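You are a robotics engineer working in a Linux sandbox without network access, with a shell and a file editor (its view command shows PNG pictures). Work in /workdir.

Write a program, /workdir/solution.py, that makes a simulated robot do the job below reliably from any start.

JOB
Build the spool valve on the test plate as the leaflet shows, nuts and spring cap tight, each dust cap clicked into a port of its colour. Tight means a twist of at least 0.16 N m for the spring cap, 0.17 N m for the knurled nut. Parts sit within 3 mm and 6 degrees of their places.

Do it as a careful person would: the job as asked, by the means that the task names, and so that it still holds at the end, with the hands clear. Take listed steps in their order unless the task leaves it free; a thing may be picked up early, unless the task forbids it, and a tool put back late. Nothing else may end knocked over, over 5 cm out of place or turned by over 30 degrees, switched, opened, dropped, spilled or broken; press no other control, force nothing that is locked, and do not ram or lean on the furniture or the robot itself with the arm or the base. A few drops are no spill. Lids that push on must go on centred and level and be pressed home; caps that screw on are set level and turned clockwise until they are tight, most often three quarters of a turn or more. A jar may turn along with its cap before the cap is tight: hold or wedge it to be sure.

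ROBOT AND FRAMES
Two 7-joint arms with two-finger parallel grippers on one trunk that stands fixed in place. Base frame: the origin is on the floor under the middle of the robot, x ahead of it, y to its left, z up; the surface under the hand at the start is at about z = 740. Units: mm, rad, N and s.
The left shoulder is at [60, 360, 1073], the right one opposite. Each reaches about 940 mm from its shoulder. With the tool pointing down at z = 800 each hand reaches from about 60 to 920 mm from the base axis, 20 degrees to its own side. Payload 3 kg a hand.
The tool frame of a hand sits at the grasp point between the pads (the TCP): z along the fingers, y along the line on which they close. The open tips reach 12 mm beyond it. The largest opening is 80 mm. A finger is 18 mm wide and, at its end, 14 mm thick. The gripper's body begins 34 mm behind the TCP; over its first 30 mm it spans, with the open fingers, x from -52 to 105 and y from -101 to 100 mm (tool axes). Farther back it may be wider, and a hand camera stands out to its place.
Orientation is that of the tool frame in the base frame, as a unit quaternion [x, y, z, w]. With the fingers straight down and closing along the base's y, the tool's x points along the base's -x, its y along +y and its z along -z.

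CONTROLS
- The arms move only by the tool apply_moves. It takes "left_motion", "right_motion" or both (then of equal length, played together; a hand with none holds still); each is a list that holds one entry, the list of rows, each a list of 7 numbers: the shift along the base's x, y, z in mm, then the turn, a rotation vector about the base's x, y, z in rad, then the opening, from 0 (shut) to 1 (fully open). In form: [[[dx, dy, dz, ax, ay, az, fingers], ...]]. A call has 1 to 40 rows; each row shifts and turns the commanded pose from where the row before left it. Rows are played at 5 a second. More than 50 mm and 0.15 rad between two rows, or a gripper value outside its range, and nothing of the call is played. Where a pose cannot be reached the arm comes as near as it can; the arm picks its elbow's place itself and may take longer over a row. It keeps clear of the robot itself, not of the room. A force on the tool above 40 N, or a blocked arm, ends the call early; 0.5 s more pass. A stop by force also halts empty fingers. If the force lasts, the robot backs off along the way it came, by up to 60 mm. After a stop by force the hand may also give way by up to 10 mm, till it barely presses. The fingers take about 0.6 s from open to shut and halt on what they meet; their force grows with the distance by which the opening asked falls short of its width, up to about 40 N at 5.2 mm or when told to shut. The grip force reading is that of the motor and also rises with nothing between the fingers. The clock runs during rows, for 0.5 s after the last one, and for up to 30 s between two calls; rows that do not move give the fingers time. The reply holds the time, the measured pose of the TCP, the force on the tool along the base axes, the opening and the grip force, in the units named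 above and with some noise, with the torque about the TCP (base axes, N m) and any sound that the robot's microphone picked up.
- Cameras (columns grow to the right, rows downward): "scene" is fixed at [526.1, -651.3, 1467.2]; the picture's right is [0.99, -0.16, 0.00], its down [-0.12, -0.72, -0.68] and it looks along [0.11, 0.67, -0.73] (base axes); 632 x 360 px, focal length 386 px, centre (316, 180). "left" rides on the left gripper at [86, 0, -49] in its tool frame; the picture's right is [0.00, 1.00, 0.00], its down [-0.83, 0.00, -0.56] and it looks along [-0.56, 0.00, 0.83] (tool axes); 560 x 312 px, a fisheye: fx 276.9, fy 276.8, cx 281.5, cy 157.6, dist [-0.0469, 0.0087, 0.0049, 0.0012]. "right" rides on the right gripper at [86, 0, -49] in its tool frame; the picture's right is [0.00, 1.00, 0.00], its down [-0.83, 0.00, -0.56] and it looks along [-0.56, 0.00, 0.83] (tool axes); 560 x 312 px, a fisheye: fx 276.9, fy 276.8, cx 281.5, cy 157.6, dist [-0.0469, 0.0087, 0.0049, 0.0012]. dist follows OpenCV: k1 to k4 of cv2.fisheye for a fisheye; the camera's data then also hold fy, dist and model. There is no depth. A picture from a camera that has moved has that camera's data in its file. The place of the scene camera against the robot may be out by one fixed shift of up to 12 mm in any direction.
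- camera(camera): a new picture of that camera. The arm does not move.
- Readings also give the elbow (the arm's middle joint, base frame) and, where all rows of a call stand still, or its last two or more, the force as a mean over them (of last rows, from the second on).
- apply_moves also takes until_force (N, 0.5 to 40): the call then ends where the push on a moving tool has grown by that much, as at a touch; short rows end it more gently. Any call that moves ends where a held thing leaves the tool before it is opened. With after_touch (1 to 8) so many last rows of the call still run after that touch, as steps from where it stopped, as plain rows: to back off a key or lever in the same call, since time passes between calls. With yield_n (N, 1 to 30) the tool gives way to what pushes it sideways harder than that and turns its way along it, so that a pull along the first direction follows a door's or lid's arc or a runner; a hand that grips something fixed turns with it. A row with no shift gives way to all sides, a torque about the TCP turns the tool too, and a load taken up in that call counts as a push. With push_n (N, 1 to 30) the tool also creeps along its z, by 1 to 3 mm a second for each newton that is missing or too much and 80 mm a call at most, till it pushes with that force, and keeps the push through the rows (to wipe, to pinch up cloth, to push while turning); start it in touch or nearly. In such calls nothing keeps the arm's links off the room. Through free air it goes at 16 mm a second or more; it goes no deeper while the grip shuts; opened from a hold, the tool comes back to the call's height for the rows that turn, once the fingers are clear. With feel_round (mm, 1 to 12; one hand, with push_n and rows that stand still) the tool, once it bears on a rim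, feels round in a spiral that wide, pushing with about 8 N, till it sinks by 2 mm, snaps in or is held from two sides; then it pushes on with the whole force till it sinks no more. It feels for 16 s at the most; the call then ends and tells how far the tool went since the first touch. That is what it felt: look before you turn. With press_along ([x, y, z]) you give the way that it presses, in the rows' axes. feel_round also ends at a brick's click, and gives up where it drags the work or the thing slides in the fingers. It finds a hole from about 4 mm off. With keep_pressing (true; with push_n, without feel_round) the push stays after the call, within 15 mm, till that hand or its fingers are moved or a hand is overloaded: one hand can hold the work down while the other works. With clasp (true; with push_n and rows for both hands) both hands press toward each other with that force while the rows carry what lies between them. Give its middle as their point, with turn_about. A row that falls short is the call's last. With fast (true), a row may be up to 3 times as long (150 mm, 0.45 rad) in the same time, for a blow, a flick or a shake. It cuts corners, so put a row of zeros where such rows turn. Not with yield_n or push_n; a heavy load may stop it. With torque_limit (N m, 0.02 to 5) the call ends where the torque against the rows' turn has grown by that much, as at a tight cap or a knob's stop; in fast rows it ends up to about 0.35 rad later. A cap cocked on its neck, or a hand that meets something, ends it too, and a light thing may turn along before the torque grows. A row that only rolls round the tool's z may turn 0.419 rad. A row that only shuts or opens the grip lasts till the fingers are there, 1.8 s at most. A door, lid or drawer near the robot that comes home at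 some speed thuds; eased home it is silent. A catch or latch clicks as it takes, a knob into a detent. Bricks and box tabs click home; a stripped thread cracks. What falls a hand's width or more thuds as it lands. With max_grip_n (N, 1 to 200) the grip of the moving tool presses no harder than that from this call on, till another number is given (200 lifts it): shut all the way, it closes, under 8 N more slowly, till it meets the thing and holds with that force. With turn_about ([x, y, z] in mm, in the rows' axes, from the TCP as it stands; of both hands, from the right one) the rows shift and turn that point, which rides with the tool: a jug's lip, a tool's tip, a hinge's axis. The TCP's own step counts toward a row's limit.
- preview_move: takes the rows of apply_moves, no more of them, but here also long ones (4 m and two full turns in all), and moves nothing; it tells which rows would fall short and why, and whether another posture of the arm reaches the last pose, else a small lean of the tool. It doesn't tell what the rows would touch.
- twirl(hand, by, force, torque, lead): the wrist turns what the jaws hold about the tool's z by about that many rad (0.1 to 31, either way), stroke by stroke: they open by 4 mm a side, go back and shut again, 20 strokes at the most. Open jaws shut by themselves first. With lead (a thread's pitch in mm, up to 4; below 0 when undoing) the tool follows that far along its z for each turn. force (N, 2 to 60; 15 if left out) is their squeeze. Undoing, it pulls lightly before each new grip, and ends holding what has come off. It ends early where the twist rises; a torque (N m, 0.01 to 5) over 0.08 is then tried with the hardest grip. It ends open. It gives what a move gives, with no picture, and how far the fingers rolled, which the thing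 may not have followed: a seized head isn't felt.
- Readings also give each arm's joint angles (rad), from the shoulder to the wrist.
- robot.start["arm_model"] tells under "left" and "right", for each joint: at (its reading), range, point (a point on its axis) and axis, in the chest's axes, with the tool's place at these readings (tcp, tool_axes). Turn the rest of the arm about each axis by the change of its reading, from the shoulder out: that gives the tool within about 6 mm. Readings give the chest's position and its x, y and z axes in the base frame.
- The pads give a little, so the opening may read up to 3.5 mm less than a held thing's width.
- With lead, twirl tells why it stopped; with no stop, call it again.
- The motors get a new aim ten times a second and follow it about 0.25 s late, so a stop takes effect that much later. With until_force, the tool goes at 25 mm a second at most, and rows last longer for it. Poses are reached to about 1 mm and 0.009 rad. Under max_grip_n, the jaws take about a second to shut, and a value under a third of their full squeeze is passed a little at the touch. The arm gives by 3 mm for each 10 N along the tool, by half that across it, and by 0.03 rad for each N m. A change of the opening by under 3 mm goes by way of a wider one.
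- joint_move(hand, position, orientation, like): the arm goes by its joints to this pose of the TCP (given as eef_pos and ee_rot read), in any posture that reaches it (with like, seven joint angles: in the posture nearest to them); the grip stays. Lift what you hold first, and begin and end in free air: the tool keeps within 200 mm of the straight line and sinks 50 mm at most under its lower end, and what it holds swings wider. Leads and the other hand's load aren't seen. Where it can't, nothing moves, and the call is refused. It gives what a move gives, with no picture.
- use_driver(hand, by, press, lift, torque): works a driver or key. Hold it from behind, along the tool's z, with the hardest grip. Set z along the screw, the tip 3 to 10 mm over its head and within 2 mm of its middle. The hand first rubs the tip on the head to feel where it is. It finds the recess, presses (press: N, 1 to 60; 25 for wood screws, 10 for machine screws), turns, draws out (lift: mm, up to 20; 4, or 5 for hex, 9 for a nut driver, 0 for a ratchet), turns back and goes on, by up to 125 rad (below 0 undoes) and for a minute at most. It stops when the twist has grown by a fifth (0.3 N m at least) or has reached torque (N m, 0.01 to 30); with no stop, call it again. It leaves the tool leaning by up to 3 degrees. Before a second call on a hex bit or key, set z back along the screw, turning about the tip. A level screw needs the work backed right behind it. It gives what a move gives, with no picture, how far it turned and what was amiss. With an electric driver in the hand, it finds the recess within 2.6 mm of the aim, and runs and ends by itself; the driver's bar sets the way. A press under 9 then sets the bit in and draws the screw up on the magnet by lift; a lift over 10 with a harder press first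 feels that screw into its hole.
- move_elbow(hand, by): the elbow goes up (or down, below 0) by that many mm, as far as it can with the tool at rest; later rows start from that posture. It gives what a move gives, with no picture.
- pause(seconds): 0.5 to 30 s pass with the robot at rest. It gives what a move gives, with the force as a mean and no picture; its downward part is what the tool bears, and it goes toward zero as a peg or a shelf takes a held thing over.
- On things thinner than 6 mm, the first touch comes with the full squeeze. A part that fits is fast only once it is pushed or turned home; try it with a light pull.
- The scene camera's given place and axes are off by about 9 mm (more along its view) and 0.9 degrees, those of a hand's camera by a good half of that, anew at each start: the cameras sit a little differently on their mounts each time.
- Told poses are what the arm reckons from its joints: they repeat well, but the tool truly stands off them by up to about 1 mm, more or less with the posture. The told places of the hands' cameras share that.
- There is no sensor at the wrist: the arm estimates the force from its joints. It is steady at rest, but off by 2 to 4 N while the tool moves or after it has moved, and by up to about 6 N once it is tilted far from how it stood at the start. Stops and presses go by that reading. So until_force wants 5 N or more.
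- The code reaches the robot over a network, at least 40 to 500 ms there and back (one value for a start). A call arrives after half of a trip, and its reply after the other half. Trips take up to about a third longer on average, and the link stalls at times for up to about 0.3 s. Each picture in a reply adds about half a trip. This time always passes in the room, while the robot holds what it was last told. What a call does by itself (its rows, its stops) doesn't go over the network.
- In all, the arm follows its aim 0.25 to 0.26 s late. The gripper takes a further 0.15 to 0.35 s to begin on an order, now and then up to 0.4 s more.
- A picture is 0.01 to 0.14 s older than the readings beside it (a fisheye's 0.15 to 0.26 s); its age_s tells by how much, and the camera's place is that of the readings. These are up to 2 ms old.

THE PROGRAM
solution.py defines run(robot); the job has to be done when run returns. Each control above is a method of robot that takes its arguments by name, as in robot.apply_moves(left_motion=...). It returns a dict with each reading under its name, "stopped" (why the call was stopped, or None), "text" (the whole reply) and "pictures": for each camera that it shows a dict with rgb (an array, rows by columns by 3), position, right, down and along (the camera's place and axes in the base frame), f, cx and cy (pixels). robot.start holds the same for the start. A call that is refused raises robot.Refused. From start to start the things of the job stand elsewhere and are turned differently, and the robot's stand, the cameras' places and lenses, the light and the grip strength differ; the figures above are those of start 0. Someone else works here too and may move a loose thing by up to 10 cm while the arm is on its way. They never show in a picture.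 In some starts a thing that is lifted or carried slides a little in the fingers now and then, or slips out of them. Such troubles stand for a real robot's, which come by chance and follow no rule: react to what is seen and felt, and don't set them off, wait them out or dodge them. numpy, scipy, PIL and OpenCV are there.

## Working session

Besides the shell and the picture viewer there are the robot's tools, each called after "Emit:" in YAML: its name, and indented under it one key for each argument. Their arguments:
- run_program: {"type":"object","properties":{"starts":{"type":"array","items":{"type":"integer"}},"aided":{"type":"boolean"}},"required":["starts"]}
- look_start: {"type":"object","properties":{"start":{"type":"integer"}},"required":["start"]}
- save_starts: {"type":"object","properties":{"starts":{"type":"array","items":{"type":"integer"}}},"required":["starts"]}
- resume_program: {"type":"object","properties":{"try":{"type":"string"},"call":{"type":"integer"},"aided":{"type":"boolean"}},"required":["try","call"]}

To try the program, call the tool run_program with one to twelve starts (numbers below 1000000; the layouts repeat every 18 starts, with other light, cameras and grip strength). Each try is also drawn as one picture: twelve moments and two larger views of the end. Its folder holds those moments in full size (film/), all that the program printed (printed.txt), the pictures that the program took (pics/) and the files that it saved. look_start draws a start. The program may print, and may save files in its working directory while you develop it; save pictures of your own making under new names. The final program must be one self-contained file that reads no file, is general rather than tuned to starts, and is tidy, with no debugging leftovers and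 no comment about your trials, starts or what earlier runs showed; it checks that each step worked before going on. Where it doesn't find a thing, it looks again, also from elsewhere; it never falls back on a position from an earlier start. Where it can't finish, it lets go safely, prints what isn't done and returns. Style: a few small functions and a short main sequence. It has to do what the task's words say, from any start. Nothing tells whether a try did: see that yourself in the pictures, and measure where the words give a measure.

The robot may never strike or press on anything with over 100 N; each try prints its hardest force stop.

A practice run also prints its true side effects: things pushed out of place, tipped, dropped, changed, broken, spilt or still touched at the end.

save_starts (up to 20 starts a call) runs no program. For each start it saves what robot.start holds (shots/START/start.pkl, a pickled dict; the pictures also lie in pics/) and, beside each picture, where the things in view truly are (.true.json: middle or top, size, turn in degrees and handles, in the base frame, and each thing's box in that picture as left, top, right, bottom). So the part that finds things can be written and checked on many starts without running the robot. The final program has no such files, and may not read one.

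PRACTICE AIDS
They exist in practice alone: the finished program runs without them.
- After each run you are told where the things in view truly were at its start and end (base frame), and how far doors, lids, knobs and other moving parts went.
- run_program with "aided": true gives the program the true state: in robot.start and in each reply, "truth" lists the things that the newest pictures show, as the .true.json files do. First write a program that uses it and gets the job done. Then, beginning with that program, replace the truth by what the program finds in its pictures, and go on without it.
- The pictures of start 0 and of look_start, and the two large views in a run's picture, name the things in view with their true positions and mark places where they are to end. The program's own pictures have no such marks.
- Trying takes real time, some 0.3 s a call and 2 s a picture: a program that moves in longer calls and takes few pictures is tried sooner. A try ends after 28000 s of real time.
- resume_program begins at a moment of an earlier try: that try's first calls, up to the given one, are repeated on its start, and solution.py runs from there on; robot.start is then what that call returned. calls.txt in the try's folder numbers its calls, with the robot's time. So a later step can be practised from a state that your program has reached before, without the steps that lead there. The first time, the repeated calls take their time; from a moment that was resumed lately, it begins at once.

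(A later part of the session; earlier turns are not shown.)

```bash
cd /workdir && ls . src dev runs | head -120 && cat src/a_shapes.py
```

```text
.:
dev
pics
runs
shots
solution.py
src
start0

dev:
base.py
build.py
c1.py
c2.py
cal18.pkl
cam.py
data.py
devhead.py
e1.py
e2.py
e3.py
e4.py
e5.py
e6.py
e7.py
e8.py
e9.py
fit0.pkl
fit1.py
g1.py
g2.py
g3.py
g4.py
g5.py
lib1.py
lib2.py
mont.py
o1.py
o2.py
o3.py
o4.py
o5.py
off.py
offcal.pkl
s1.py
show.py
t1.py
t2.py
x1.py

runs:
002_start8
003_start0
004_start0
005_start0
006_start0
007_start0
008_start0
009_start0
010_start0
011_start0
012_start0
013_start0
013_start1
013_start2
013_start3
013_start4
013_start5
014_start10
014_start11
014_start12
014_start13
014_start14
014_start15
014_start16
014_start17
014_start6
014_start7
014_start8
014_start9
015_start11
015_start13
015_start15
015_start8

src:
a_shapes.py
b_vision.py
c_arm.py
d_cell.py
"""Build the spool valve on its test plate, with two arms and their hand cameras.

Lengths are in mm, yaw and pitch in degrees. The origin of a part is the middle of its foot; that of
the plate is the valve's axis on its top face, with the ports on the side of negative x.
"""
import itertools
from collections import namedtuple

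import cv2
import numpy as np
from scipy.optimize import least_squares
from scipy.spatial.transform import Rotation as Rot

TABLE = 740.0
AREA = np.array([[310, -530], [910, 490]])
UP = np.array([0.0, 0.0, 1.0])
RNG = np.random.default_rng(0)


class Trouble(Exception):
    """A step did not work."""


# ---------------------------------------------------------------- shapes

Solid = namedtuple('Solid', 'round mid half')
Kind = namedtuple('Kind', 'solids rings colour grip', defaults=(None,))


def cylinder(r, z0, z1, x=0, y=0):
    return Solid(True, np.array([x, y, (z0 + z1) / 2]), np.array([r, r, (z1 - z0) / 2]))


def box(x0, x1, y0, y1, z0, z1):
    low, high = np.sort([[x0, y0, z0], [x1, y1, z1]], axis=0)
    return Solid(False, (low + high) / 2, (high - low) / 2)


PORTS = [('red', 75), ('yellow', 25), ('yellow', -25), ('green', -75)]
PORT_X, STUD_Y = -70, 58
DUST_CAP = [cylinder(9.7, 9, 22), cylinder(5.7, 0, 9)]

# Rings are further round edges (x, y, z, r); grip is the height of the TCP over the foot.
KINDS = {
    'plate': Kind([box(-97.4, 37.4, -104.7, 104.7, -25, 0), box(-41, -19, -127, 127, -25, -19)]
                  + [cylinder(4, 0, 19, 0, y) for y in (STUD_Y, -STUD_Y)]
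                  + [cylinder(5, -19, -16, -30, y) for y in (116, -116)],
                  [(PORT_X, y, 0, 13.45) for _, y in PORTS], 'slate'),
    'leaflet': Kind([box(0, 150, -210, 210, 0, 328)], [], 'table'),
    'holder': Kind([box(-25, 25, -100, 100, 0, 20)], [], 'white'),
    'body': Kind([box(-22, 22, -22, 22, 8, 68), box(-22, 22, -72, 72, 0, 8), cylinder(17.7, 68, 77.5)],
                 [(0, STUD_Y, 8, 4.3), (0, -STUD_Y, 8, 4.3), (0, 0, 78, 14.5)], 'blue', 60),
    'nut': Kind([cylinder(12.2, 4, 16), cylinder(9, 0, 4)], [(0, 0, 16, 4.2)], 'brass', 17.5),
    'sleeve': Kind([cylinder(13.8, 0.5, 87.5)], [(0, 0, 88, 11.5)], 'bronze', 88),
    'spool': Kind([cylinder(11, 1, 99)], [(0, 0, 100, 5)], 'polished', 101),
    'seat': Kind([cylinder(14.4, 0, 11), cylinder(6.3, 11, 18.5)], [], 'black', 14.5),
    'spring': Kind([cylinder(9.9, 0.5, 25.7)], [(0, 0, 26, 7)], 'wire', 22),
    'cap': Kind([cylinder(21.7, 45, 68), cylinder(21, 0, 45)], [], 'matt', 62),
    'red': Kind(DUST_CAP, [], 'red', 25),
    'yellow': Kind(DUST_CAP, [], 'yellow', 25),
    'green': Kind(DUST_CAP, [], 'green', 25),
}


def turned(yaw, pitch=0):
    return Rot.from_euler('ZY', np.stack(np.broadcast_arrays(yaw, pitch), -1), degrees=True)


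def circle(n):
    a = np.arange(n) * 2 * np.pi / n
    return np.stack([np.cos(a), np.sin(a), 0 * a], -1)


def skin(solid, gap):
    """Points all over the surface of a solid, about gap apart."""
    counts = np.ceil(2 * solid.half / gap).astype(int) + 1
    grid = np.stack(np.meshgrid(*[np.linspace(-1, 1, n) for n in counts]), -1).reshape(-1, 3)
    grid = grid[np.abs(grid).max(1) == 1]
    if solid.round:
        grid[:, :2] *= (np.abs(grid[:, :2]).max(1) / (np.hypot(*grid.T[:2]) + 1e-9))[:, None]
    return solid.mid + grid * solid.half


class Thing:
    """Solids at a place."""

    def __init__(self, kind, pos, rot=Rot.identity(), solids=None):
        self.kind, self.pos, self.rot = kind, np.array(pos, float), rot
        self.solids = solids or KINDS[kind].solids
        self.axes = rot.as_matrix()
        self.height = max(s.mid[2] + s.half[2] for s in self.solids)
        self.width = 2 * self.solids[0].half[0]
        self.middle = self.world(UP * self.height / 2)
        self.upright = self.axes[2, 2] > 0.9
        self.yaw = np.degrees(np.arctan2(-self.axes[0, 1], self.axes[1, 1]))

    def world(self, points):
        return np.asarray(points, float) @ self.axes.T + self.pos

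    def local(self, points):
        return (points - self.pos) @ self.axes

    def skin(self, gap=8):
        return self.world(np.vstack([skin(s, gap) for s in self.solids]))

    def distance(self, points):
        """Distance of the points from the surface, below 0 inside."""
        points, least = self.local(points), np.inf
        for s in self.solids:
            x, y, z = np.moveaxis(np.abs(points - s.mid), -1, 0)
            side = [np.hypot(x, y) - s.half[0]] if s.round else [x - s.half[0], y - s.half[1]]
            d = np.array(side + [z - s.half[2]])
            least = np.minimum(least, np.sqrt((np.maximum(d, 0) ** 2).sum(0)) + np.minimum(d.max(0), 0))
        return least

    def outline(self, eye):
        """Points on the edges that are seen from the eye, and the edges' directions."""
        lines, rings = [], [(np.array(ring[:3]), ring[3]) for ring in KINDS[self.kind].rings]
        for s in self.solids:
            up, to_eye = UP * s.half[2], self.local(eye) - s.mid
            if s.round:
                rings += [(s.mid + up, s.half[0]), (s.mid - up, s.half[0])]
                aside = np.arccos(min(1, s.half[0] / np.hypot(*to_eye[:2])))
                for a in np.arctan2(to_eye[1], to_eye[0]) + np.array([aside, -aside]):
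                    lines.append((s.mid + s.half * [np.cos(a), np.sin(a), 0], up))
            else:
                for k, signs in itertools.product(range(3), itertools.product((1, -1), repeat=2)):
                    lines.append((s.mid + s.half * np.insert(signs, k, 0), s.half * np.eye(3)[k]))
        points, ways = [], []
        for mid, half in lines:
            n = int(np.clip(np.linalg.norm(half), 2, 24))
            points.append(mid + np.outer((2 * np.arange(n) + 1) / n - 1, half))
            ways.append(np.tile(half / np.linalg.norm(half), (n, 1)))
        for mid, r in rings:
            unit = circle(int(np.clip(3 * r, 16, 44)))
            points.append(mid + r * unit)
            ways.append(np.cross(UP, unit))
        points, ways = self.world(np.vstack(points)), np.vstack(ways) @ self.axes.T
        seen = ~hidden(points, eye, [self], -0.15)
        return points[seen], ways[seen]


def hidden(points, eye, things, margin=1.0):
    """Whether the line from each point to the eye runs through one of the things."""
    length = np.linalg.norm(eye - points, axis=1)
    ways = (eye - points) / length[:, None]
    blocked = np.zeros(len(points), bool)
    for thing in things:
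        along, todo = np.full(len(points), 0.7 + 2 * max(margin, 0)), np.flatnonzero(~blocked)
        for _ in range(30):
            d = thing.distance(points[todo] + ways[todo] * along[todo, None])
            blocked[todo[d < margin]] = True
            along[todo] += np.maximum(d, 1.5)
            todo = todo[(d >= margin) & (along[todo] < length[todo])]
            if not len(todo):
                break
    return blocked


def fingers(opening):
    """The solids of the two fingers, in the tool frame."""
    w = opening / 2
    return [box(-x, x, side * (w + y0), side * (w + y1), z0, z1) for side in (1, -1)
            for x, y0, y1, z0, z1 in ((9, 0, 14, -7, 12), (10, 2, 22, -20, -7), (11, 8, 28, -36, -20))]
```

```bash
cd /workdir && cat src/b_vision.py
```

```text
# ---------------------------------------------------------------- vision

# Middle and spread of log brightness, log(red / green) and log(green / blue), against the table's.
COLOURS = {
    'slate': ([-0.55, -0.08, -0.17], [0.50, 0.05, 0.06]),
    'white': ([0.32, -0.04, -0.08], [0.28, 0.05, 0.05]), 'blue': ([-0.80, -0.42, -0.56], [0.90, 0.28, 0.28]),
    'brass': ([-0.25, 0.15, 0.30], [0.80, 0.08, 0.14]), 'bronze': ([-0.65, 0.21, 0.44], [0.70, 0.10, 0.15]),
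    'black': ([-1.30, -0.06, -0.14], [0.55, 0.08, 0.10]), 'polished': ([-0.40, 0.02, 0.07], [0.45, 0.05, 0.05]),
    'wire': ([-0.40, -0.03, -0.07], [0.90, 0.05, 0.05]), 'matt': ([0.05, -0.06, -0.13], [0.50, 0.05, 0.06]),
    'red': ([-0.55, 0.85, -0.06], [0.80, 0.38, 0.20]), 'yellow': ([-0.25, 0.16, 0.92], [0.80, 0.14, 0.38]),
    'green': ([-0.50, -0.68, 0.33], [0.80, 0.38, 0.25]), 'table': ([0.00, 0.00, 0.00], [0.80, 0.04, 0.05]),
}


class View:
    """A picture of a hand's fisheye camera."""

    def __init__(self, picture, arm, opening):
        self.picture, self.arm, self.cache = picture, arm, {}
        self.fingers = Thing('fingers', arm.pose.pos, arm.pose.rot, fingers(opening))
        log = np.log(cv2.GaussianBlur(picture['rgb'].astype(np.float32), (0, 0), 0.6) + 8)
        self.tones = np.dstack([log.mean(2), log[..., 0] - log[..., 1], log[..., 1] - log[..., 2]])
        self.size = np.array(log.shape[1::-1])
        self.lens = self.within(np.stack(np.meshgrid(*map(np.arange, self.size)), -1))
        self.mount(arm.mount)

    def mount(self, error):
        """Set the camera's place to the told one, corrected by a shift and a turn in its own axes."""
        u, _, v = np.linalg.svd(np.array([self.picture[k] for k in ('right', 'down', 'along')]).T)
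        self.eye = self.picture['position'] + u @ v @ error[:3]
        self.axes = u @ v @ Rot.from_rotvec(error[3:]).as_matrix()

    def project(self, points):
        p = self.picture
        x, y, z = np.moveaxis(((points - self.eye) @ self.axes).astype(points.dtype), -1, 0)
        r = np.sqrt(x * x + y * y) + 1e-6
        angle = np.arctan2(r, z)
        k, a2 = [float(k) for k in p['dist']], angle * angle
        scale = angle * (1 + a2 * (k[0] + a2 * (k[1] + a2 * (k[2] + a2 * k[3])))) / r
        return np.stack([float(p['f']) * scale * x + float(p['cx']), float(p['fy']) * scale * y + float(p['cy'])], -1)

    def within(self, pixels):
        return ((pixels > 3) & (pixels < self.size - 4)).all(-1) & (np.hypot(*(pixels - self.size / 2).T).T < 285)

    def likeness(self, colour):
        """How much each pixel is of that colour, from 0 to 1."""
        if colour == 'other':
            return 1 - self.likeness('table')
        if colour not in self.cache:
            middle, spread = np.float32(COLOURS[colour])
            alike = 1 / (1 + (((self.tones - self.arm.tone - middle) / spread) ** 2).sum(2) ** 3)
            if colour == 'wire':
                rough = cv2.GaussianBlur(np.hypot(*self.slopes(0.7))[..., 0], (0, 0), 2)
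                alike *= np.minimum(1, rough / 0.08)
            self.cache[colour] = alike
        return self.cache[colour]

    def slopes(self, blur):
        if blur not in self.cache:
            smooth = cv2.GaussianBlur(self.tones, (0, 0), blur)
            self.cache[blur] = [cv2.Sobel(smooth, -1, *way, ksize=1) * blur for way in ((1, 0), (0, 1))]
        return self.cache[blur]

    def free(self, things):
        """1 for the pixels that show neither the fingers nor any of the things, else 0."""
        mask = np.zeros(self.tones.shape[:2], np.uint8)
        for thing in [self.fingers, *things]:
            for s in thing.solids:
                cuts = int(s.half[1] // 30) + 1
                slab = skin(s._replace(half=s.half / [1, cuts, 1] + 1.5), max(6, s.half.max() / 6))
                for y in (2 * np.arange(cuts) + 1 - cuts) * s.half[1] / cuts:
                    pixels = self.project(np.maximum(thing.world(slab + [0, y, 0]), [-np.inf, -np.inf, TABLE]))
                    cv2.fillConvexPoly(mask, cv2.convexHull(np.round(pixels).astype(np.int32)), 1)
        return np.float32(self.lens & (cv2.dilate(mask, np.ones((5, 5))) == 0))


def sample(image, pixels):
    return cv2.remap(image, pixels.astype(np.float32), None, cv2.INTER_LINEAR)


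def probes(kind):
    """Groups of points in and round a thing, each with a colour and how much it speaks for the thing there."""
    thing, colour = Thing(kind, [0, 0, 0]), KINDS[kind].colour
    r, top, main = thing.width / 2, thing.height, thing.solids[0]
    axis = np.outer([0.2, 0.4, 0.6, 0.8], UP * top)
    inner = np.vstack([main.mid + circle(5) * r * 0.6, main.mid + UP * main.half * [[0.6], [-0.6]]])
    outer = np.vstack([circle(4) * (r + 7) + UP * top * 0.9, circle(5) * (r + 7) + UP * top * 0.3])
    if kind == 'plate':
        ports = [(circle(4) * 10.5 + [PORT_X, y, 0], name, 0.2) for name, y in PORTS]
        return ports + [(np.array([[x, y, 0] for x in (-90, -45, 25) for y in (-92, 0, 92)]), colour, 0.4)]
    if kind == 'leaflet':
        sheet = np.array([[0, y, z] for y in (-206, -195, -170, 170, 195, 206) for z in (4, 15, 45)])
        front = np.array([[-0.8 * d, y, -0.6 * d] for y in (-190, 0, 190) for d in (5, 15, 45)])
        end = np.array([[0, y, z] for y in (214, 225, 250) for z in (5, 20)])
        return [(sheet, colour, -1.2), (front, colour, 0.6), (end, colour, 0.35), (end * [1, -1, 1], colour, 0.35)]
    if kind in ('holder', 'body'):
        flat = thing.solids[kind == 'body']
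        sides = np.array([[x, y, 1] for x in (-1, 1) for y in (-1, -0.75, 0, 0.75, 1)])
        ends = [flat.half * [0, y, 1] + [0, y * d, 0] for y in (-1, 1) for d in (4, 12, 25)]
        inner = np.vstack([axis[1:], flat.mid + sides * (flat.half - [6, 4, 0])])
        outer = flat.mid + np.vstack([sides * (flat.half + [8, -7, 0]), ends])
    elif kind == 'cap':
        inner = np.vstack([circle(5) * 14, [0, 0, 0]]) + UP * top
    elif kind == 'sleeve':
        inner = axis
    elif kind == 'spool':
        return [(axis, colour, 0.5), (outer, colour, -0.4), (UP[None] * 100, 'green', 0.6)]
    groups = [(inner, colour, 1), (outer, colour, -0.7)]
    if kind in ('cap', 'spring'):
        groups += [(circle(8) * (r + 25) + UP * top / 2, 'other', -0.7)]
    return groups


def colour_score(groups, places, axes, views, masks):
    """How well the colours of the pictures suit the groups of probes at each of these poses."""
    score = 0
    for points, colour, weight in groups:
        points = np.float32(points @ axes.transpose(0, 2, 1) + places[:, None])
        alike, seen = (0, 0.12) if weight > 0 else (0.01, 0.01)
        for view, mask in zip(views, masks):
            pixels, trust = view.project(points), np.minimum(1, 300 / np.linalg.norm(places - view.eye, axis=1)) ** 2
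            free = sample(mask, pixels)
            alike = alike + trust * (free * sample(view.likeness(colour), pixels)).mean(1)
            seen = seen + trust * free.mean(1)
        score = score + weight * alike / seen
    return score


def edge_score(thing, views, others, blur):
    """A function that tells how well the pictures' edges suit the thing, after each of many small motions."""
    edges = []
    for view in views:
        points, ways = thing.outline(view.eye)
        pixels = view.project(points)
        across = (view.project(points + 0.1 * ways) - pixels)[:, ::-1] * [1, -1]
        seen = view.within(pixels) & ~hidden(points, view.eye, [view.fingers, *others])
        if seen.sum() > 8:
            across = across[seen] / (np.linalg.norm(across[seen], axis=1, keepdims=True) + 1e-9)
            edges.append((view, points[seen] - thing.middle, np.float32(across)))

    def score(shifts, turns):
        found = []
        for view, points, across in edges:
            pixels = view.project(np.float32(points @ turns.transpose(0, 2, 1) + (thing.middle + shifts)[:, None]))
            dx, dy = (sample(image, pixels) for image in view.slopes(blur))
            slope = np.linalg.norm(dx * across[:, :1] + dy * across[:, 1:], axis=2)
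            found.append(slope / (slope + 0.15))
        return np.hstack(found).mean(1) if found else np.zeros(len(shifts))
    return score


def motions(shift=(0, 0, 0), turn=(0, 0, 0), axes=np.eye(3)):
    """Rows of shift and turn along these axes: the motions that a fit may try, each by about that much."""
    rows = np.zeros((6, 6))
    rows[:3, :3], rows[3:, 3:] = (axes * shift).T, (axes * np.radians(turn)).T
    return rows[rows.any(1)]


def fit(thing, views, moves, others=(), blurs=(2, 1.2, 0.7)):
    """Move the thing till its edges lie on those of the pictures; gives it and the score."""
    others = [t for t in others if t.distance(thing.middle) < 300]
    count, spread = len(moves), np.eye(len(moves))
    sizes = np.linalg.norm(moves * np.repeat([1, max(thing.height, np.ptp(thing.skin(), axis=0).max()) / 2], 3), axis=1)
    for blur in blurs:
        score, mean = edge_score(thing, views, others, blur), np.zeros(count)
        for step in range(5):
            tries = np.vstack([mean, RNG.multivariate_normal(mean, spread, (40 if step else 80) * count)])
            motion = tries @ moves
            scores = score(motion[:, :3], Rot.from_rotvec(motion[:, 3:]).as_matrix())
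            best = tries[np.argsort(-scores)[:6 * count]]
            spread = 0.5 * np.cov(best.T) + 0.5 * (best - mean).T @ (best - mean) / len(best)
            mean = best[:3 * count].mean(0)
        shift, turn = (mean @ moves)[:3], Rot.from_rotvec((mean @ moves)[3:])
        thing = Thing(thing.kind, thing.middle + shift + turn.apply(thing.pos - thing.middle), turn * thing.rot)
        spread = 2 * spread + np.diag(np.minimum(1, 0.3 * blur / sizes) ** 2)
    return thing, scores.max()


def rests(kind):
    """The ways a thing can rest on the table, as its pitch and the height of its origin."""
    thing = Thing(kind, [0, 0, 0])
    fixed = {'plate': [(0, 25)], 'holder': [(0, 0)], 'leaflet': [(36, 1)]}
    overturned = [] if kind in ('sleeve', 'spring', 'spool') else [(180, thing.height)]
    return fixed.get(kind, [(0, 0), (90, thing.width / 2)] + overturned)


def ground(places, known):
    """The height of what a thing would stand on at these places."""
    heights = np.full(len(places), TABLE)
    for thing in known:
        if thing.kind in ('plate', 'holder'):
            for s in thing.solids:
                over = (np.abs(thing.local(places) - s.mid)[:, :2] < s.half[:2] + (3 if s.round else 0)).all(1)
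                heights = np.maximum(heights, over * thing.world(s.mid + s.half * UP)[2])
    return heights


def guesses(kind, rest, views, masks, known, area):
    """The few distinct poses in the area that suit the colours best, as (score, thing)."""
    (pitch, lift), groups = rest, probes(kind)
    middle = Thing(kind, [0, 0, 0]).middle
    large = kind in ('plate', 'leaflet', 'holder')

    def rate(spots):
        axes = turned(spots[:, 2], pitch).as_matrix()
        places = np.c_[spots[:, :2], ground(spots, known) + lift] - axes @ middle * (pitch == 90)
        room = np.min([t.distance(places + axes @ middle) for t in known] + [np.full(len(spots), 99)], axis=0)
        return colour_score(groups, places, axes, views, masks) - (room < 5), places

    turn = 45 if kind == 'leaflet' else 360
    low, high = np.c_[area, [-turn, turn]]
    spots = RNG.uniform(low, high, (int(np.clip(np.prod((high - low)[:2]) / 40, 400, 15000)), 3))
    spots, found = spots[np.argsort(-rate(spots)[0])], []
    while len(found) < (6 if large else 3) and len(spots):
        best = spots[0]
        spots = spots[np.linalg.norm((spots - best)[:, :2], axis=1) > 30]
        for size in (30, 20, 12, 8, 5, 3, 1.5)[2 * (not large):]:
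            steps = RNG.normal(0, size, (150, 3)) * [1, 1, 3 if pitch == 90 else 0.3 if large else 0.8]
            near = np.clip(np.vstack([best, best + steps]), low, high)
            scores, places = rate(near)
            best = near[scores.argmax()]
        found.append((scores.max(), Thing(kind, places[scores.argmax()], turned(best[2], pitch))))
    return sorted(found, key=lambda pair: -pair[0])


def nearest_views(thing, views, count=5):
    showing = [v for v in views if v.within(v.project(thing.middle))]
    return sorted(showing, key=lambda v: np.linalg.norm(v.eye - thing.middle))[:count]


def around(point, radius):
    return point[:2] + np.array([[-radius], [radius]])


def find(kind, views, known, area):
    """The thing of this kind in the area that the known things do not account for, or None."""
    masks, best, best_score = [v.free(known) for v in views], None, 0
    for rest in rests(kind):
        options = guesses(kind, rest, views, masks, known, around(best.middle, 45) if best_score > 0.8 else area)
        if kind in ('plate', 'leaflet'):
            trace('   option', kind, rest[0], options[0][1].pos, round(options[0][1].yaw), round(options[0][0], 2), 0)  #dev
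            return options[0][1] if options[0][0] > 0.45 else None
        for colour, guess in options:
            if colour > max(0.25, 0.7 * options[0][0]):
                turn = 5 if rest[0] == 90 else 2 * (not guess.solids[0].round)
                thing, edges = fit(guess, nearest_views(guess, views), motions([2, 2, 0], [0, 0, turn]), known)
                score = colour + edges - 0.03 * (rest[0] > 45)
                trace('   option', kind, rest[0], thing.pos, round(thing.yaw), round(colour, 2), round(edges, 2))  #dev
                if score > max(best_score, 0.55):
                    best, best_score = thing, score
    return best


def ring_pixel(view, centre):
    """Where the middle of the port's ring that lies near this point is in the picture, or None."""
    steps = np.arange(-70, 71) / 2
    grid = np.dstack([*np.meshgrid(steps, steps), np.zeros((141, 141))])
    tones = sample(view.tones, view.project(centre + grid)) - view.arm.tone - COLOURS['slate'][0]
    outside = np.float32(np.linalg.norm(grid[37:-37, 37:-37], axis=2) - 13.45)
    match = cv2.matchTemplate(np.float32(np.hypot(tones[..., 1], tones[..., 2])), np.clip(-outside, -1, 1),
                              cv2.TM_CCOEFF_NORMED, mask=np.float32(np.abs(outside) < 3))
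    match = np.nan_to_num(match, posinf=0)
    weights = np.maximum(match - match.max() + 0.04, 0)
    centre = centre + np.tensordot(weights, grid[33:-33, 33:-33], 2) / weights.sum()
    if match.max() > 0.85 and view.within(view.project(centre + 16 * circle(8))).all():
        return view.project(centre)
    return None
```

```bash
cd /workdir && cat src/c_arm.py src/d_cell.py dev/devhead.py dev/build.py dev/x1.py
```

```text
# ---------------------------------------------------------------- arms

class Pose(namedtuple('Pose', 'pos yaw pitch')):
    """A pose of the TCP with the fingers closing level. At yaw 0 the camera is on the robot's side;
    a pitch above 0 lowers it."""

    @property
    def rot(self):
        return turned(self.yaw, 180 - self.pitch)

    def shifted(self, by):
        return self._replace(pos=self.pos + by)

    def carry(self, thing):
        """Where a thing that is given in the tool frame is."""
        return Thing(thing.kind, self.pos + self.rot.apply(thing.pos), self.rot * thing.rot)

    def holding(self, thing):
        """The thing in the tool frame."""
        return Thing(thing.kind, self.rot.inv().apply(thing.pos - self.pos), self.rot.inv() * thing.rot)


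def profile(corners, half_width):
    """Points on a surface that runs through these corners (x, z) and is that wide to either side."""
    line = np.vstack([np.linspace(a, b, int(np.hypot(*np.subtract(a, b)) // 8) + 2) for a, b in zip(corners, corners[1:])])
    return np.array([[x, y, z] for x, z in line for y in np.linspace(-half_width, half_width, half_width // 4 + 2)])


PALM = profile([(-31, -100), (-18, -34), (18, -34), (31, -100)], 101)
SIDE_BOX = profile([(-53, -85), (-53, -44), (-29, -44)], 16)
CAMERA = profile([(30, -95), (72, -76), (75, -57), (93, -47), (111, -70)], 13)
FLANGE = np.vstack([circle(32) * 45 - UP * z for z in (105, 125, 150)])
GRIPPER = np.vstack([PALM, SIDE_BOX, CAMERA, FLANGE])


def wrap(angle, middle=0):
    return (angle - middle + 180) % 360 - 180 + middle


class Arm:
    """One arm, with its camera's calibration and the thing that it holds."""

    def __init__(self, cell, name, side):
        self.cell, self.name, self.side = cell, name, side
        self.shoulder = np.array([60, 360 * side, 1073])
        self.home = Pose(np.array([400, 430 * side, 1060]), 0, 0)
        self.mount, self.tone, self.plate = np.zeros(6), None, None
        self.opening, self.held = 80, None

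    def read(self, name):
        return np.array(self.cell.reading[f'{self.name}_{name}'], float)

    @property
    def pose(self):
        x, y, z = Rot.from_quat(self.read('ee_rot')).as_matrix().T
        return Pose(self.read('eef_pos'), np.degrees(np.arctan2(-y[0], y[1])), np.degrees(np.arctan2(-x[2], -z[2])))

    def roll(self, pose):
        """How far the last joint stands from the middle of its range, which is 164 degrees either way."""
        x, y, _ = pose.pos - self.shoulder
        return wrap(pose.yaw - np.degrees(np.arctan2(y, x)) + 45 * self.side)

    def wrist(self, pose):
        along = pose.rot.apply(UP)
        flange = pose.pos - 207 * along
        back = np.cross(along, np.cross(self.shoulder - flange, along))
        return flange + 88 * back / np.linalg.norm(back)

    def spare_reach(self, pose):
        return 712 - np.linalg.norm(self.wrist(pose) - self.shoulder)

    def clearance(self, pose, opening, things, held=None):
        """How near the hand, the wrist and what the hand holds come to the table and the things."""
        tips = np.vstack([skin(s, 7) for s in fingers(opening)])
        points = pose.pos + pose.rot.apply(np.vstack([GRIPPER, tips] + ([held.skin()] if held else [])))
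        forearm = self.wrist(pose) + np.outer([0, 0.1, 0.2, 0.3], self.shoulder + 150 * UP - self.wrist(pose))
        gaps = [points[:, 2].min() - TABLE + 1]
        for thing in things:
            if thing.distance(pose.pos) < 350:
                low = points[points[:, 2] < thing.middle[2] + thing.height / 2 + 60]
                gaps += [thing.distance(low).min(initial=60), thing.distance(forearm).min() - 70]
        return min(gaps)

    def between(self, start, goal, count):
        """Poses on the straight way, with the yaw turning the way that the last joint can."""
        turn = wrap(goal.yaw - start.yaw, self.roll(goal) - self.roll(start))
        return [Pose(start.pos + (goal.pos - start.pos) * t, start.yaw + turn * t, start.pitch + (goal.pitch - start.pitch) * t)
                for t in np.arange(1, count + 1) / count]

    def rows(self, goals, step=48, at_least=1, angle=8):
        """Rows that lead from the measured pose through the goals."""
        rows, pose, rot = [], self.pose, Rot.from_quat(self.read('ee_rot'))
        for goal in goals:
            end = self.between(pose, goal, 1)[0]
            turn = np.hypot(end.yaw - pose.yaw, end.pitch - pose.pitch)
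            count = int(np.ceil(max(np.linalg.norm(goal.pos - pose.pos) / step, turn / angle, at_least)))
            for after in self.between(pose, goal, count):
                rows.append([*(after.pos - pose.pos), *(after.rot * rot.inv()).as_rotvec(), self.opening / 80])
                pose, rot = after, after.rot
        return rows

    def play(self, rows, **options):
        """Play the rows; gives why they were stopped, or None."""
        for first in range(0, len(rows), 40):
            motion = {f'{self.name}_motion': [np.array(rows[first:first + 40], float).tolist()]}
            if self.cell.call('apply_moves', **motion, **options)['stopped']:
                break
        return self.cell.reading['stopped']

    def move(self, *goals, step=48):
        stopped = self.play(self.rows(goals, step))
        if stopped or np.linalg.norm(self.pose.pos - goals[-1].pos) > 12:
            raise Trouble(f'the {self.name} arm did not get to {goals[-1].pos.round()}: {stopped}')

    def settle(self, goal):
        for _ in range(4):
            if np.linalg.norm((self.pose.pos - goal.pos) * [1, 1, 0.5]) > 0.35 or abs(wrap(self.pose.yaw - goal.yaw)) > 0.3:
                self.move(goal, step=15)

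    def travel(self, goal):
        """Go up, across at the lowest height that clears everything, and down to the goal."""
        start, things = self.pose, self.cell.things
        for z in np.arange(max(start.pos[2], goal.pos[2]), 1150, 20):
            ends = [pose.shifted(UP * (z - pose.pos[2])) for pose in (start, goal)]
            way = self.between(*ends, len(self.rows(ends[1:], 35)))
            if all(self.clearance(pose, 80, things, self.held) > 25 for pose in ends[:1] + way):
                return self.move(*ends, goal)
        raise Trouble(f'no free way for the {self.name} arm')

    def reaches(self, *goals):
        rows = np.array(self.rows(goals, step=300, angle=60)).tolist()
        return 'short' not in str(self.cell.robot.preview_move(**{f'{self.name}_motion': [rows]}))

    def grip(self, opening, force=200):
        self.opening = opening
        self.play([[0] * 6 + [opening / 80]], max_grip_n=force)

    def look(self):
        self.cell.call('pause', seconds=0.5)
        picture = self.cell.robot.camera(camera=self.name)
        self.cell.record(self, picture)  #dev
        return View(picture['pictures'][self.name], self, self.read('grip_width'))

    def aim(self, target, yaw, pitch, distance):
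        """The pose in which the camera sees the target in the middle of its picture."""
        pose = Pose(target, yaw, pitch)
        return pose.shifted(-pose.rot.apply(np.array([86, 0, -49]) + np.array([-0.563, 0, 0.827]) * distance))


# ---------------------------------------------------------------- what stands where

PARTS = ['body', 'sleeve', 'red', 'green', 'yellow', 'yellow', 'cap', 'spool', 'nut', 'nut', 'seat', 'spring']


class Cell:
    """The robot and what is known of the things before it."""

    def __init__(self, robot):
        self.robot, self.reading = robot, robot.start
        self.arms = [Arm(self, 'left', 1), Arm(self, 'right', -1)]
        self.fixed, self.loose = [], []
        self.missing = ['leaflet', 'holder'] + PARTS

    @property
    def things(self):
        return self.fixed + self.loose

    def call(self, control, **arguments):
        self.reading = getattr(self.robot, control)(**arguments)
        self.logcall(control, arguments)  #dev
        return self.reading

    def move_both(self, *goals):
        count = max(len(arm.rows([goal])) for arm, goal in zip(self.arms, goals))
        self.call('apply_moves', **{f'{arm.name}_motion': [np.array(arm.rows([goal], at_least=count)).tolist()]
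                                    for arm, goal in zip(self.arms, goals)})

    def use(self, arm):
        """Clear the other arm out of this arm's way."""
        for other in self.arms:
            if other is not arm and np.linalg.norm(other.pose.pos - other.home.pos) > 30:
                other.travel(other.home)


def overview(cell, shift=0):
    """Pictures of the whole table from high above it."""
    views = []
    for arm in cell.arms:
        arm.move(arm.pose.shifted(UP * max(0, 1010 - arm.pose.pos[2])))
    stations = [((450, 340, 0, -10), (450, -110, 0, -10)), ((690, 340, -15, -8), (690, -110, 0, -8)),
                ((690, 110, 0, -8), (690, -370, 15, -8)), ((450, 110, 0, -10), (450, -370, 0, -10)),
                ((735, 330, -75, -5), (735, -360, 75, -5))]
    for pair in stations:
        cell.move_both(*[Pose(np.array([x - shift, y + shift * 0.5, 990]), yaw + shift * 0.3, pitch) for x, y, yaw, pitch in pair])
        views += [arm.look() for arm in cell.arms]
    cell.move_both(*[arm.home for arm in cell.arms])
    return views


def table_tone(views):
    grid = np.dstack(np.meshgrid(np.arange(380, 800, 10), np.arange(-450, 420, 10))).reshape(1, -1, 2)
    grid = np.insert(np.float32(grid), 2, TABLE, axis=2)
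    return np.median(np.vstack([sample(v.tones, v.project(grid))[v.within(v.project(grid))] for v in views]), axis=0)


def calibrate(arm, plate, views):
    """Work out how the camera sits on the hand, and where this arm has the plate, from the ports' rings."""
    cell, rings = arm.cell, np.array([[PORT_X, y, 0] for _, y in PORTS])
    cell.use(arm)
    for yaw, pitch, distance in ((0, -24, 200), (0, 12, 240), (50, 0, 220), (-45, 0, 220), (-95, -5, 220)):
        arm.travel(arm.aim(plate.world([-55, 0, 0]), plate.yaw + yaw * arm.side, pitch, distance))
        views.append(arm.look())
    own = [v for v in views if v.arm is arm]

    def posed(x):
        arm.mount = x[:6] * np.repeat([1, 0.01], 3)
        arm.plate = Thing('plate', x[6:9], turned(x[9]))
        for view in own:
            view.mount(arm.mount)
        return arm.plate

    def errors(x):
        centres = posed(x).world(rings)
        misses = [(view.project(centres[k]) - pixel) * np.linalg.norm(centres[k] - view.eye) / 250 for view, k, pixel in seen]
        return np.concatenate(misses + [x[:6] * np.repeat([0.1, 0.5], 3)])

    x = np.r_[np.zeros(6), plate.pos, plate.yaw]
    for _ in range(2):
        seen = [(v, k, ring_pixel(v, centre)) for k, centre in enumerate(posed(x).world(rings)) for v in own]
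        seen = [sighting for sighting in seen if sighting[2] is not None]
        if len(seen) < 10:
            raise Trouble(f'the {arm.name} camera does not see the ports')
        solved = least_squares(errors, x, loss='soft_l1', f_scale=0.4)
        x = solved.x
        trace('calibrated', arm.name, len(seen), x, solved.fun[:-6].std())  #dev
    posed(x)


def locate_missing(cell, views):
    for kind in list(cell.missing):
        area = AREA + [[350, 0], [150, 0]] if kind == 'leaflet' else AREA
        thing = find(kind, views, cell.things, area)
        if thing:
            cell.missing.remove(kind)
            (cell.fixed if kind in ('leaflet', 'holder') else cell.loose).append(thing)
            cell.compare('found', thing)  #dev


def survey(cell):
    """Find the plate, calibrate both cameras on it, and find everything else."""
    views, plate = [], None
    for shift in (0, 60):
        views += overview(cell, shift)
        for arm in cell.arms:
            arm.tone = table_tone([v for v in views if v.arm is arm])
        plate = find('plate', views, [], AREA)
        if plate:
            break
    else:
        raise Trouble('the plate is not to be seen')
    cell.fixed.append(plate)
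    for arm in cell.arms:
        calibrate(arm, plate, views)
    cell.fixed[0] = Thing('plate', np.mean([arm.plate.pos for arm in cell.arms], axis=0), cell.arms[0].plate.rot)
    locate_missing(cell, views)
    if cell.missing:
        cell.use(None)
        locate_missing(cell, views + overview(cell, 60))
import pickle, time
np.set_printoptions(precision=2, suppress=True, linewidth=200)
LOG = open('log.txt', 'w', buffering=1)
NAMES={'valve body':'body','bronze sleeve':'sleeve','passed spool':'spool','spring seat':'seat','coil spring':'spring','spring cap':'cap','knurled nut':'nut','red dust cap':'red','yellow dust cap':'yellow','green dust cap':'green','plug holder':'holder','leaflet':'leaflet'}
STATE = dict(t=0, n=0, truth=[], shots=[])
def fmt(a): return f'{float(a):.2f}' if isinstance(a, (float, np.floating)) else str(a)
def trace(*a): print(f"{STATE['t']:.0f}s #{STATE['n']}", *map(fmt, a), file=LOG)
def _logcall(cell, control, arguments):
    r = cell.reading; STATE['t'] = r['t']; STATE['n'] += 1
    extra = [l for l in r['text'].split('\n') if l and not l.startswith(('t:', 'left_', 'right_', 'chest', 'stops so far', 'left joints', 'right joints'))]
    opts = {k: v for k, v in arguments.items() if 'motion' not in k and k not in ('seconds', 'max_grip_n')}
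    if extra or opts:
        h = arguments.get('hand') or ('left' if 'left_motion' in arguments else 'right')
        trace('  >', control if control != 'apply_moves' else '', opts, h[0], np.array(r[h + '_eef_pos']), 'F', r[h + '_ft_force'], 'T', r[h + '_torque'][2], 'w', r[h + '_grip_width'], [e[:230] for e in extra])
def _record(cell, arm, r):
    STATE['n'] += 1; p = dict(r['pictures'][arm.name]); truth = r.get('truth') or []
    p.update(hand=arm.name, tcp=arm.pose.pos, quat=arm.read('ee_rot'), width=float(arm.read('grip_width')), mount=arm.mount.copy(), tone=arm.tone, truth=truth, t=STATE['t'],
             things=[(t.kind, t.pos, t.rot.as_quat()) for t in cell.things], held=arm.held and (arm.held.kind, arm.held.pos, arm.held.rot.as_quat()), plate=arm.plate and (arm.plate.pos, arm.plate.yaw))
    p['rgb'] = cv2.imencode('.png', p['rgb'])[1]; STATE['shots'].append(p)
    for t in truth: STATE['truth'] = [q for q in STATE['truth'] if q['name'] != t['name'] or (NAMES[t['name']] in ('nut', 'yellow') and np.linalg.norm(np.subtract(q['centre'], t['centre'])) > 3)] + [t]
def _compare(cell, tag, thing, *more):
    T = [t for t in STATE['truth'] if NAMES[t['name']] == thing.kind]; note = ''
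    if T and thing.kind != 'leaflet':
        t = min(T[::-1], key=lambda t: np.linalg.norm(t['centre'] - thing.middle)); note = f"err {thing.middle - t['centre']} tilt {t['tilt']} yaw {t['yaw']}"
    trace(f"[{len(STATE['shots']) - 1}]", tag, thing.kind, thing.pos, f'yaw {thing.yaw:.1f} tilt {np.degrees(np.arccos(min(1, thing.axes[2, 2]))):.1f}', note, *more)
Cell.logcall, Cell.record, Cell.compare = _logcall, _record, _compare
_preview = Arm.reaches
def _reaches(self, *g):
    STATE['n'] += 1; ok = _preview(self, *g)
    if not ok: trace('  preview refused', self.name, [(p.pos.round(), round(p.yaw), round(p.pitch)) for p in g])
    return ok
Arm.reaches = _reaches
_run = run
def run(robot):
    try: _run(robot)
    except Exception:
        import traceback; traceback.print_exc(file=LOG); raise
    finally: trace('end'); pickle.dump(STATE['shots'], open('shots.pkl', 'wb'))
import sys,glob
src=''.join(open(f).read() for f in sorted(glob.glob('/workdir/src/*.py')))
if 'final' in sys.argv: src=''.join(l for l in src.splitlines(True) if not l.rstrip().endswith('#dev'))
else: src+='\n'+''.join(open(f).read() for f in sys.argv[1:])+open('/workdir/dev/devhead.py').read()
open('/workdir/solution.py','w').write(src); compile(src,'solution.py','exec'); print(src.count('\n'),'lines')
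def run(robot):
    cell=Cell(robot); survey(cell); trace('missing',cell.missing)
    arm=cell.arms[1]; trace(robot.preview_move(right_motion=[[[900,0,0,0,0,0,1]]]))
    pickle.dump([(t.kind,t.pos,t.rot.as_quat()) for t in cell.things],open('things.pkl','wb'))
```

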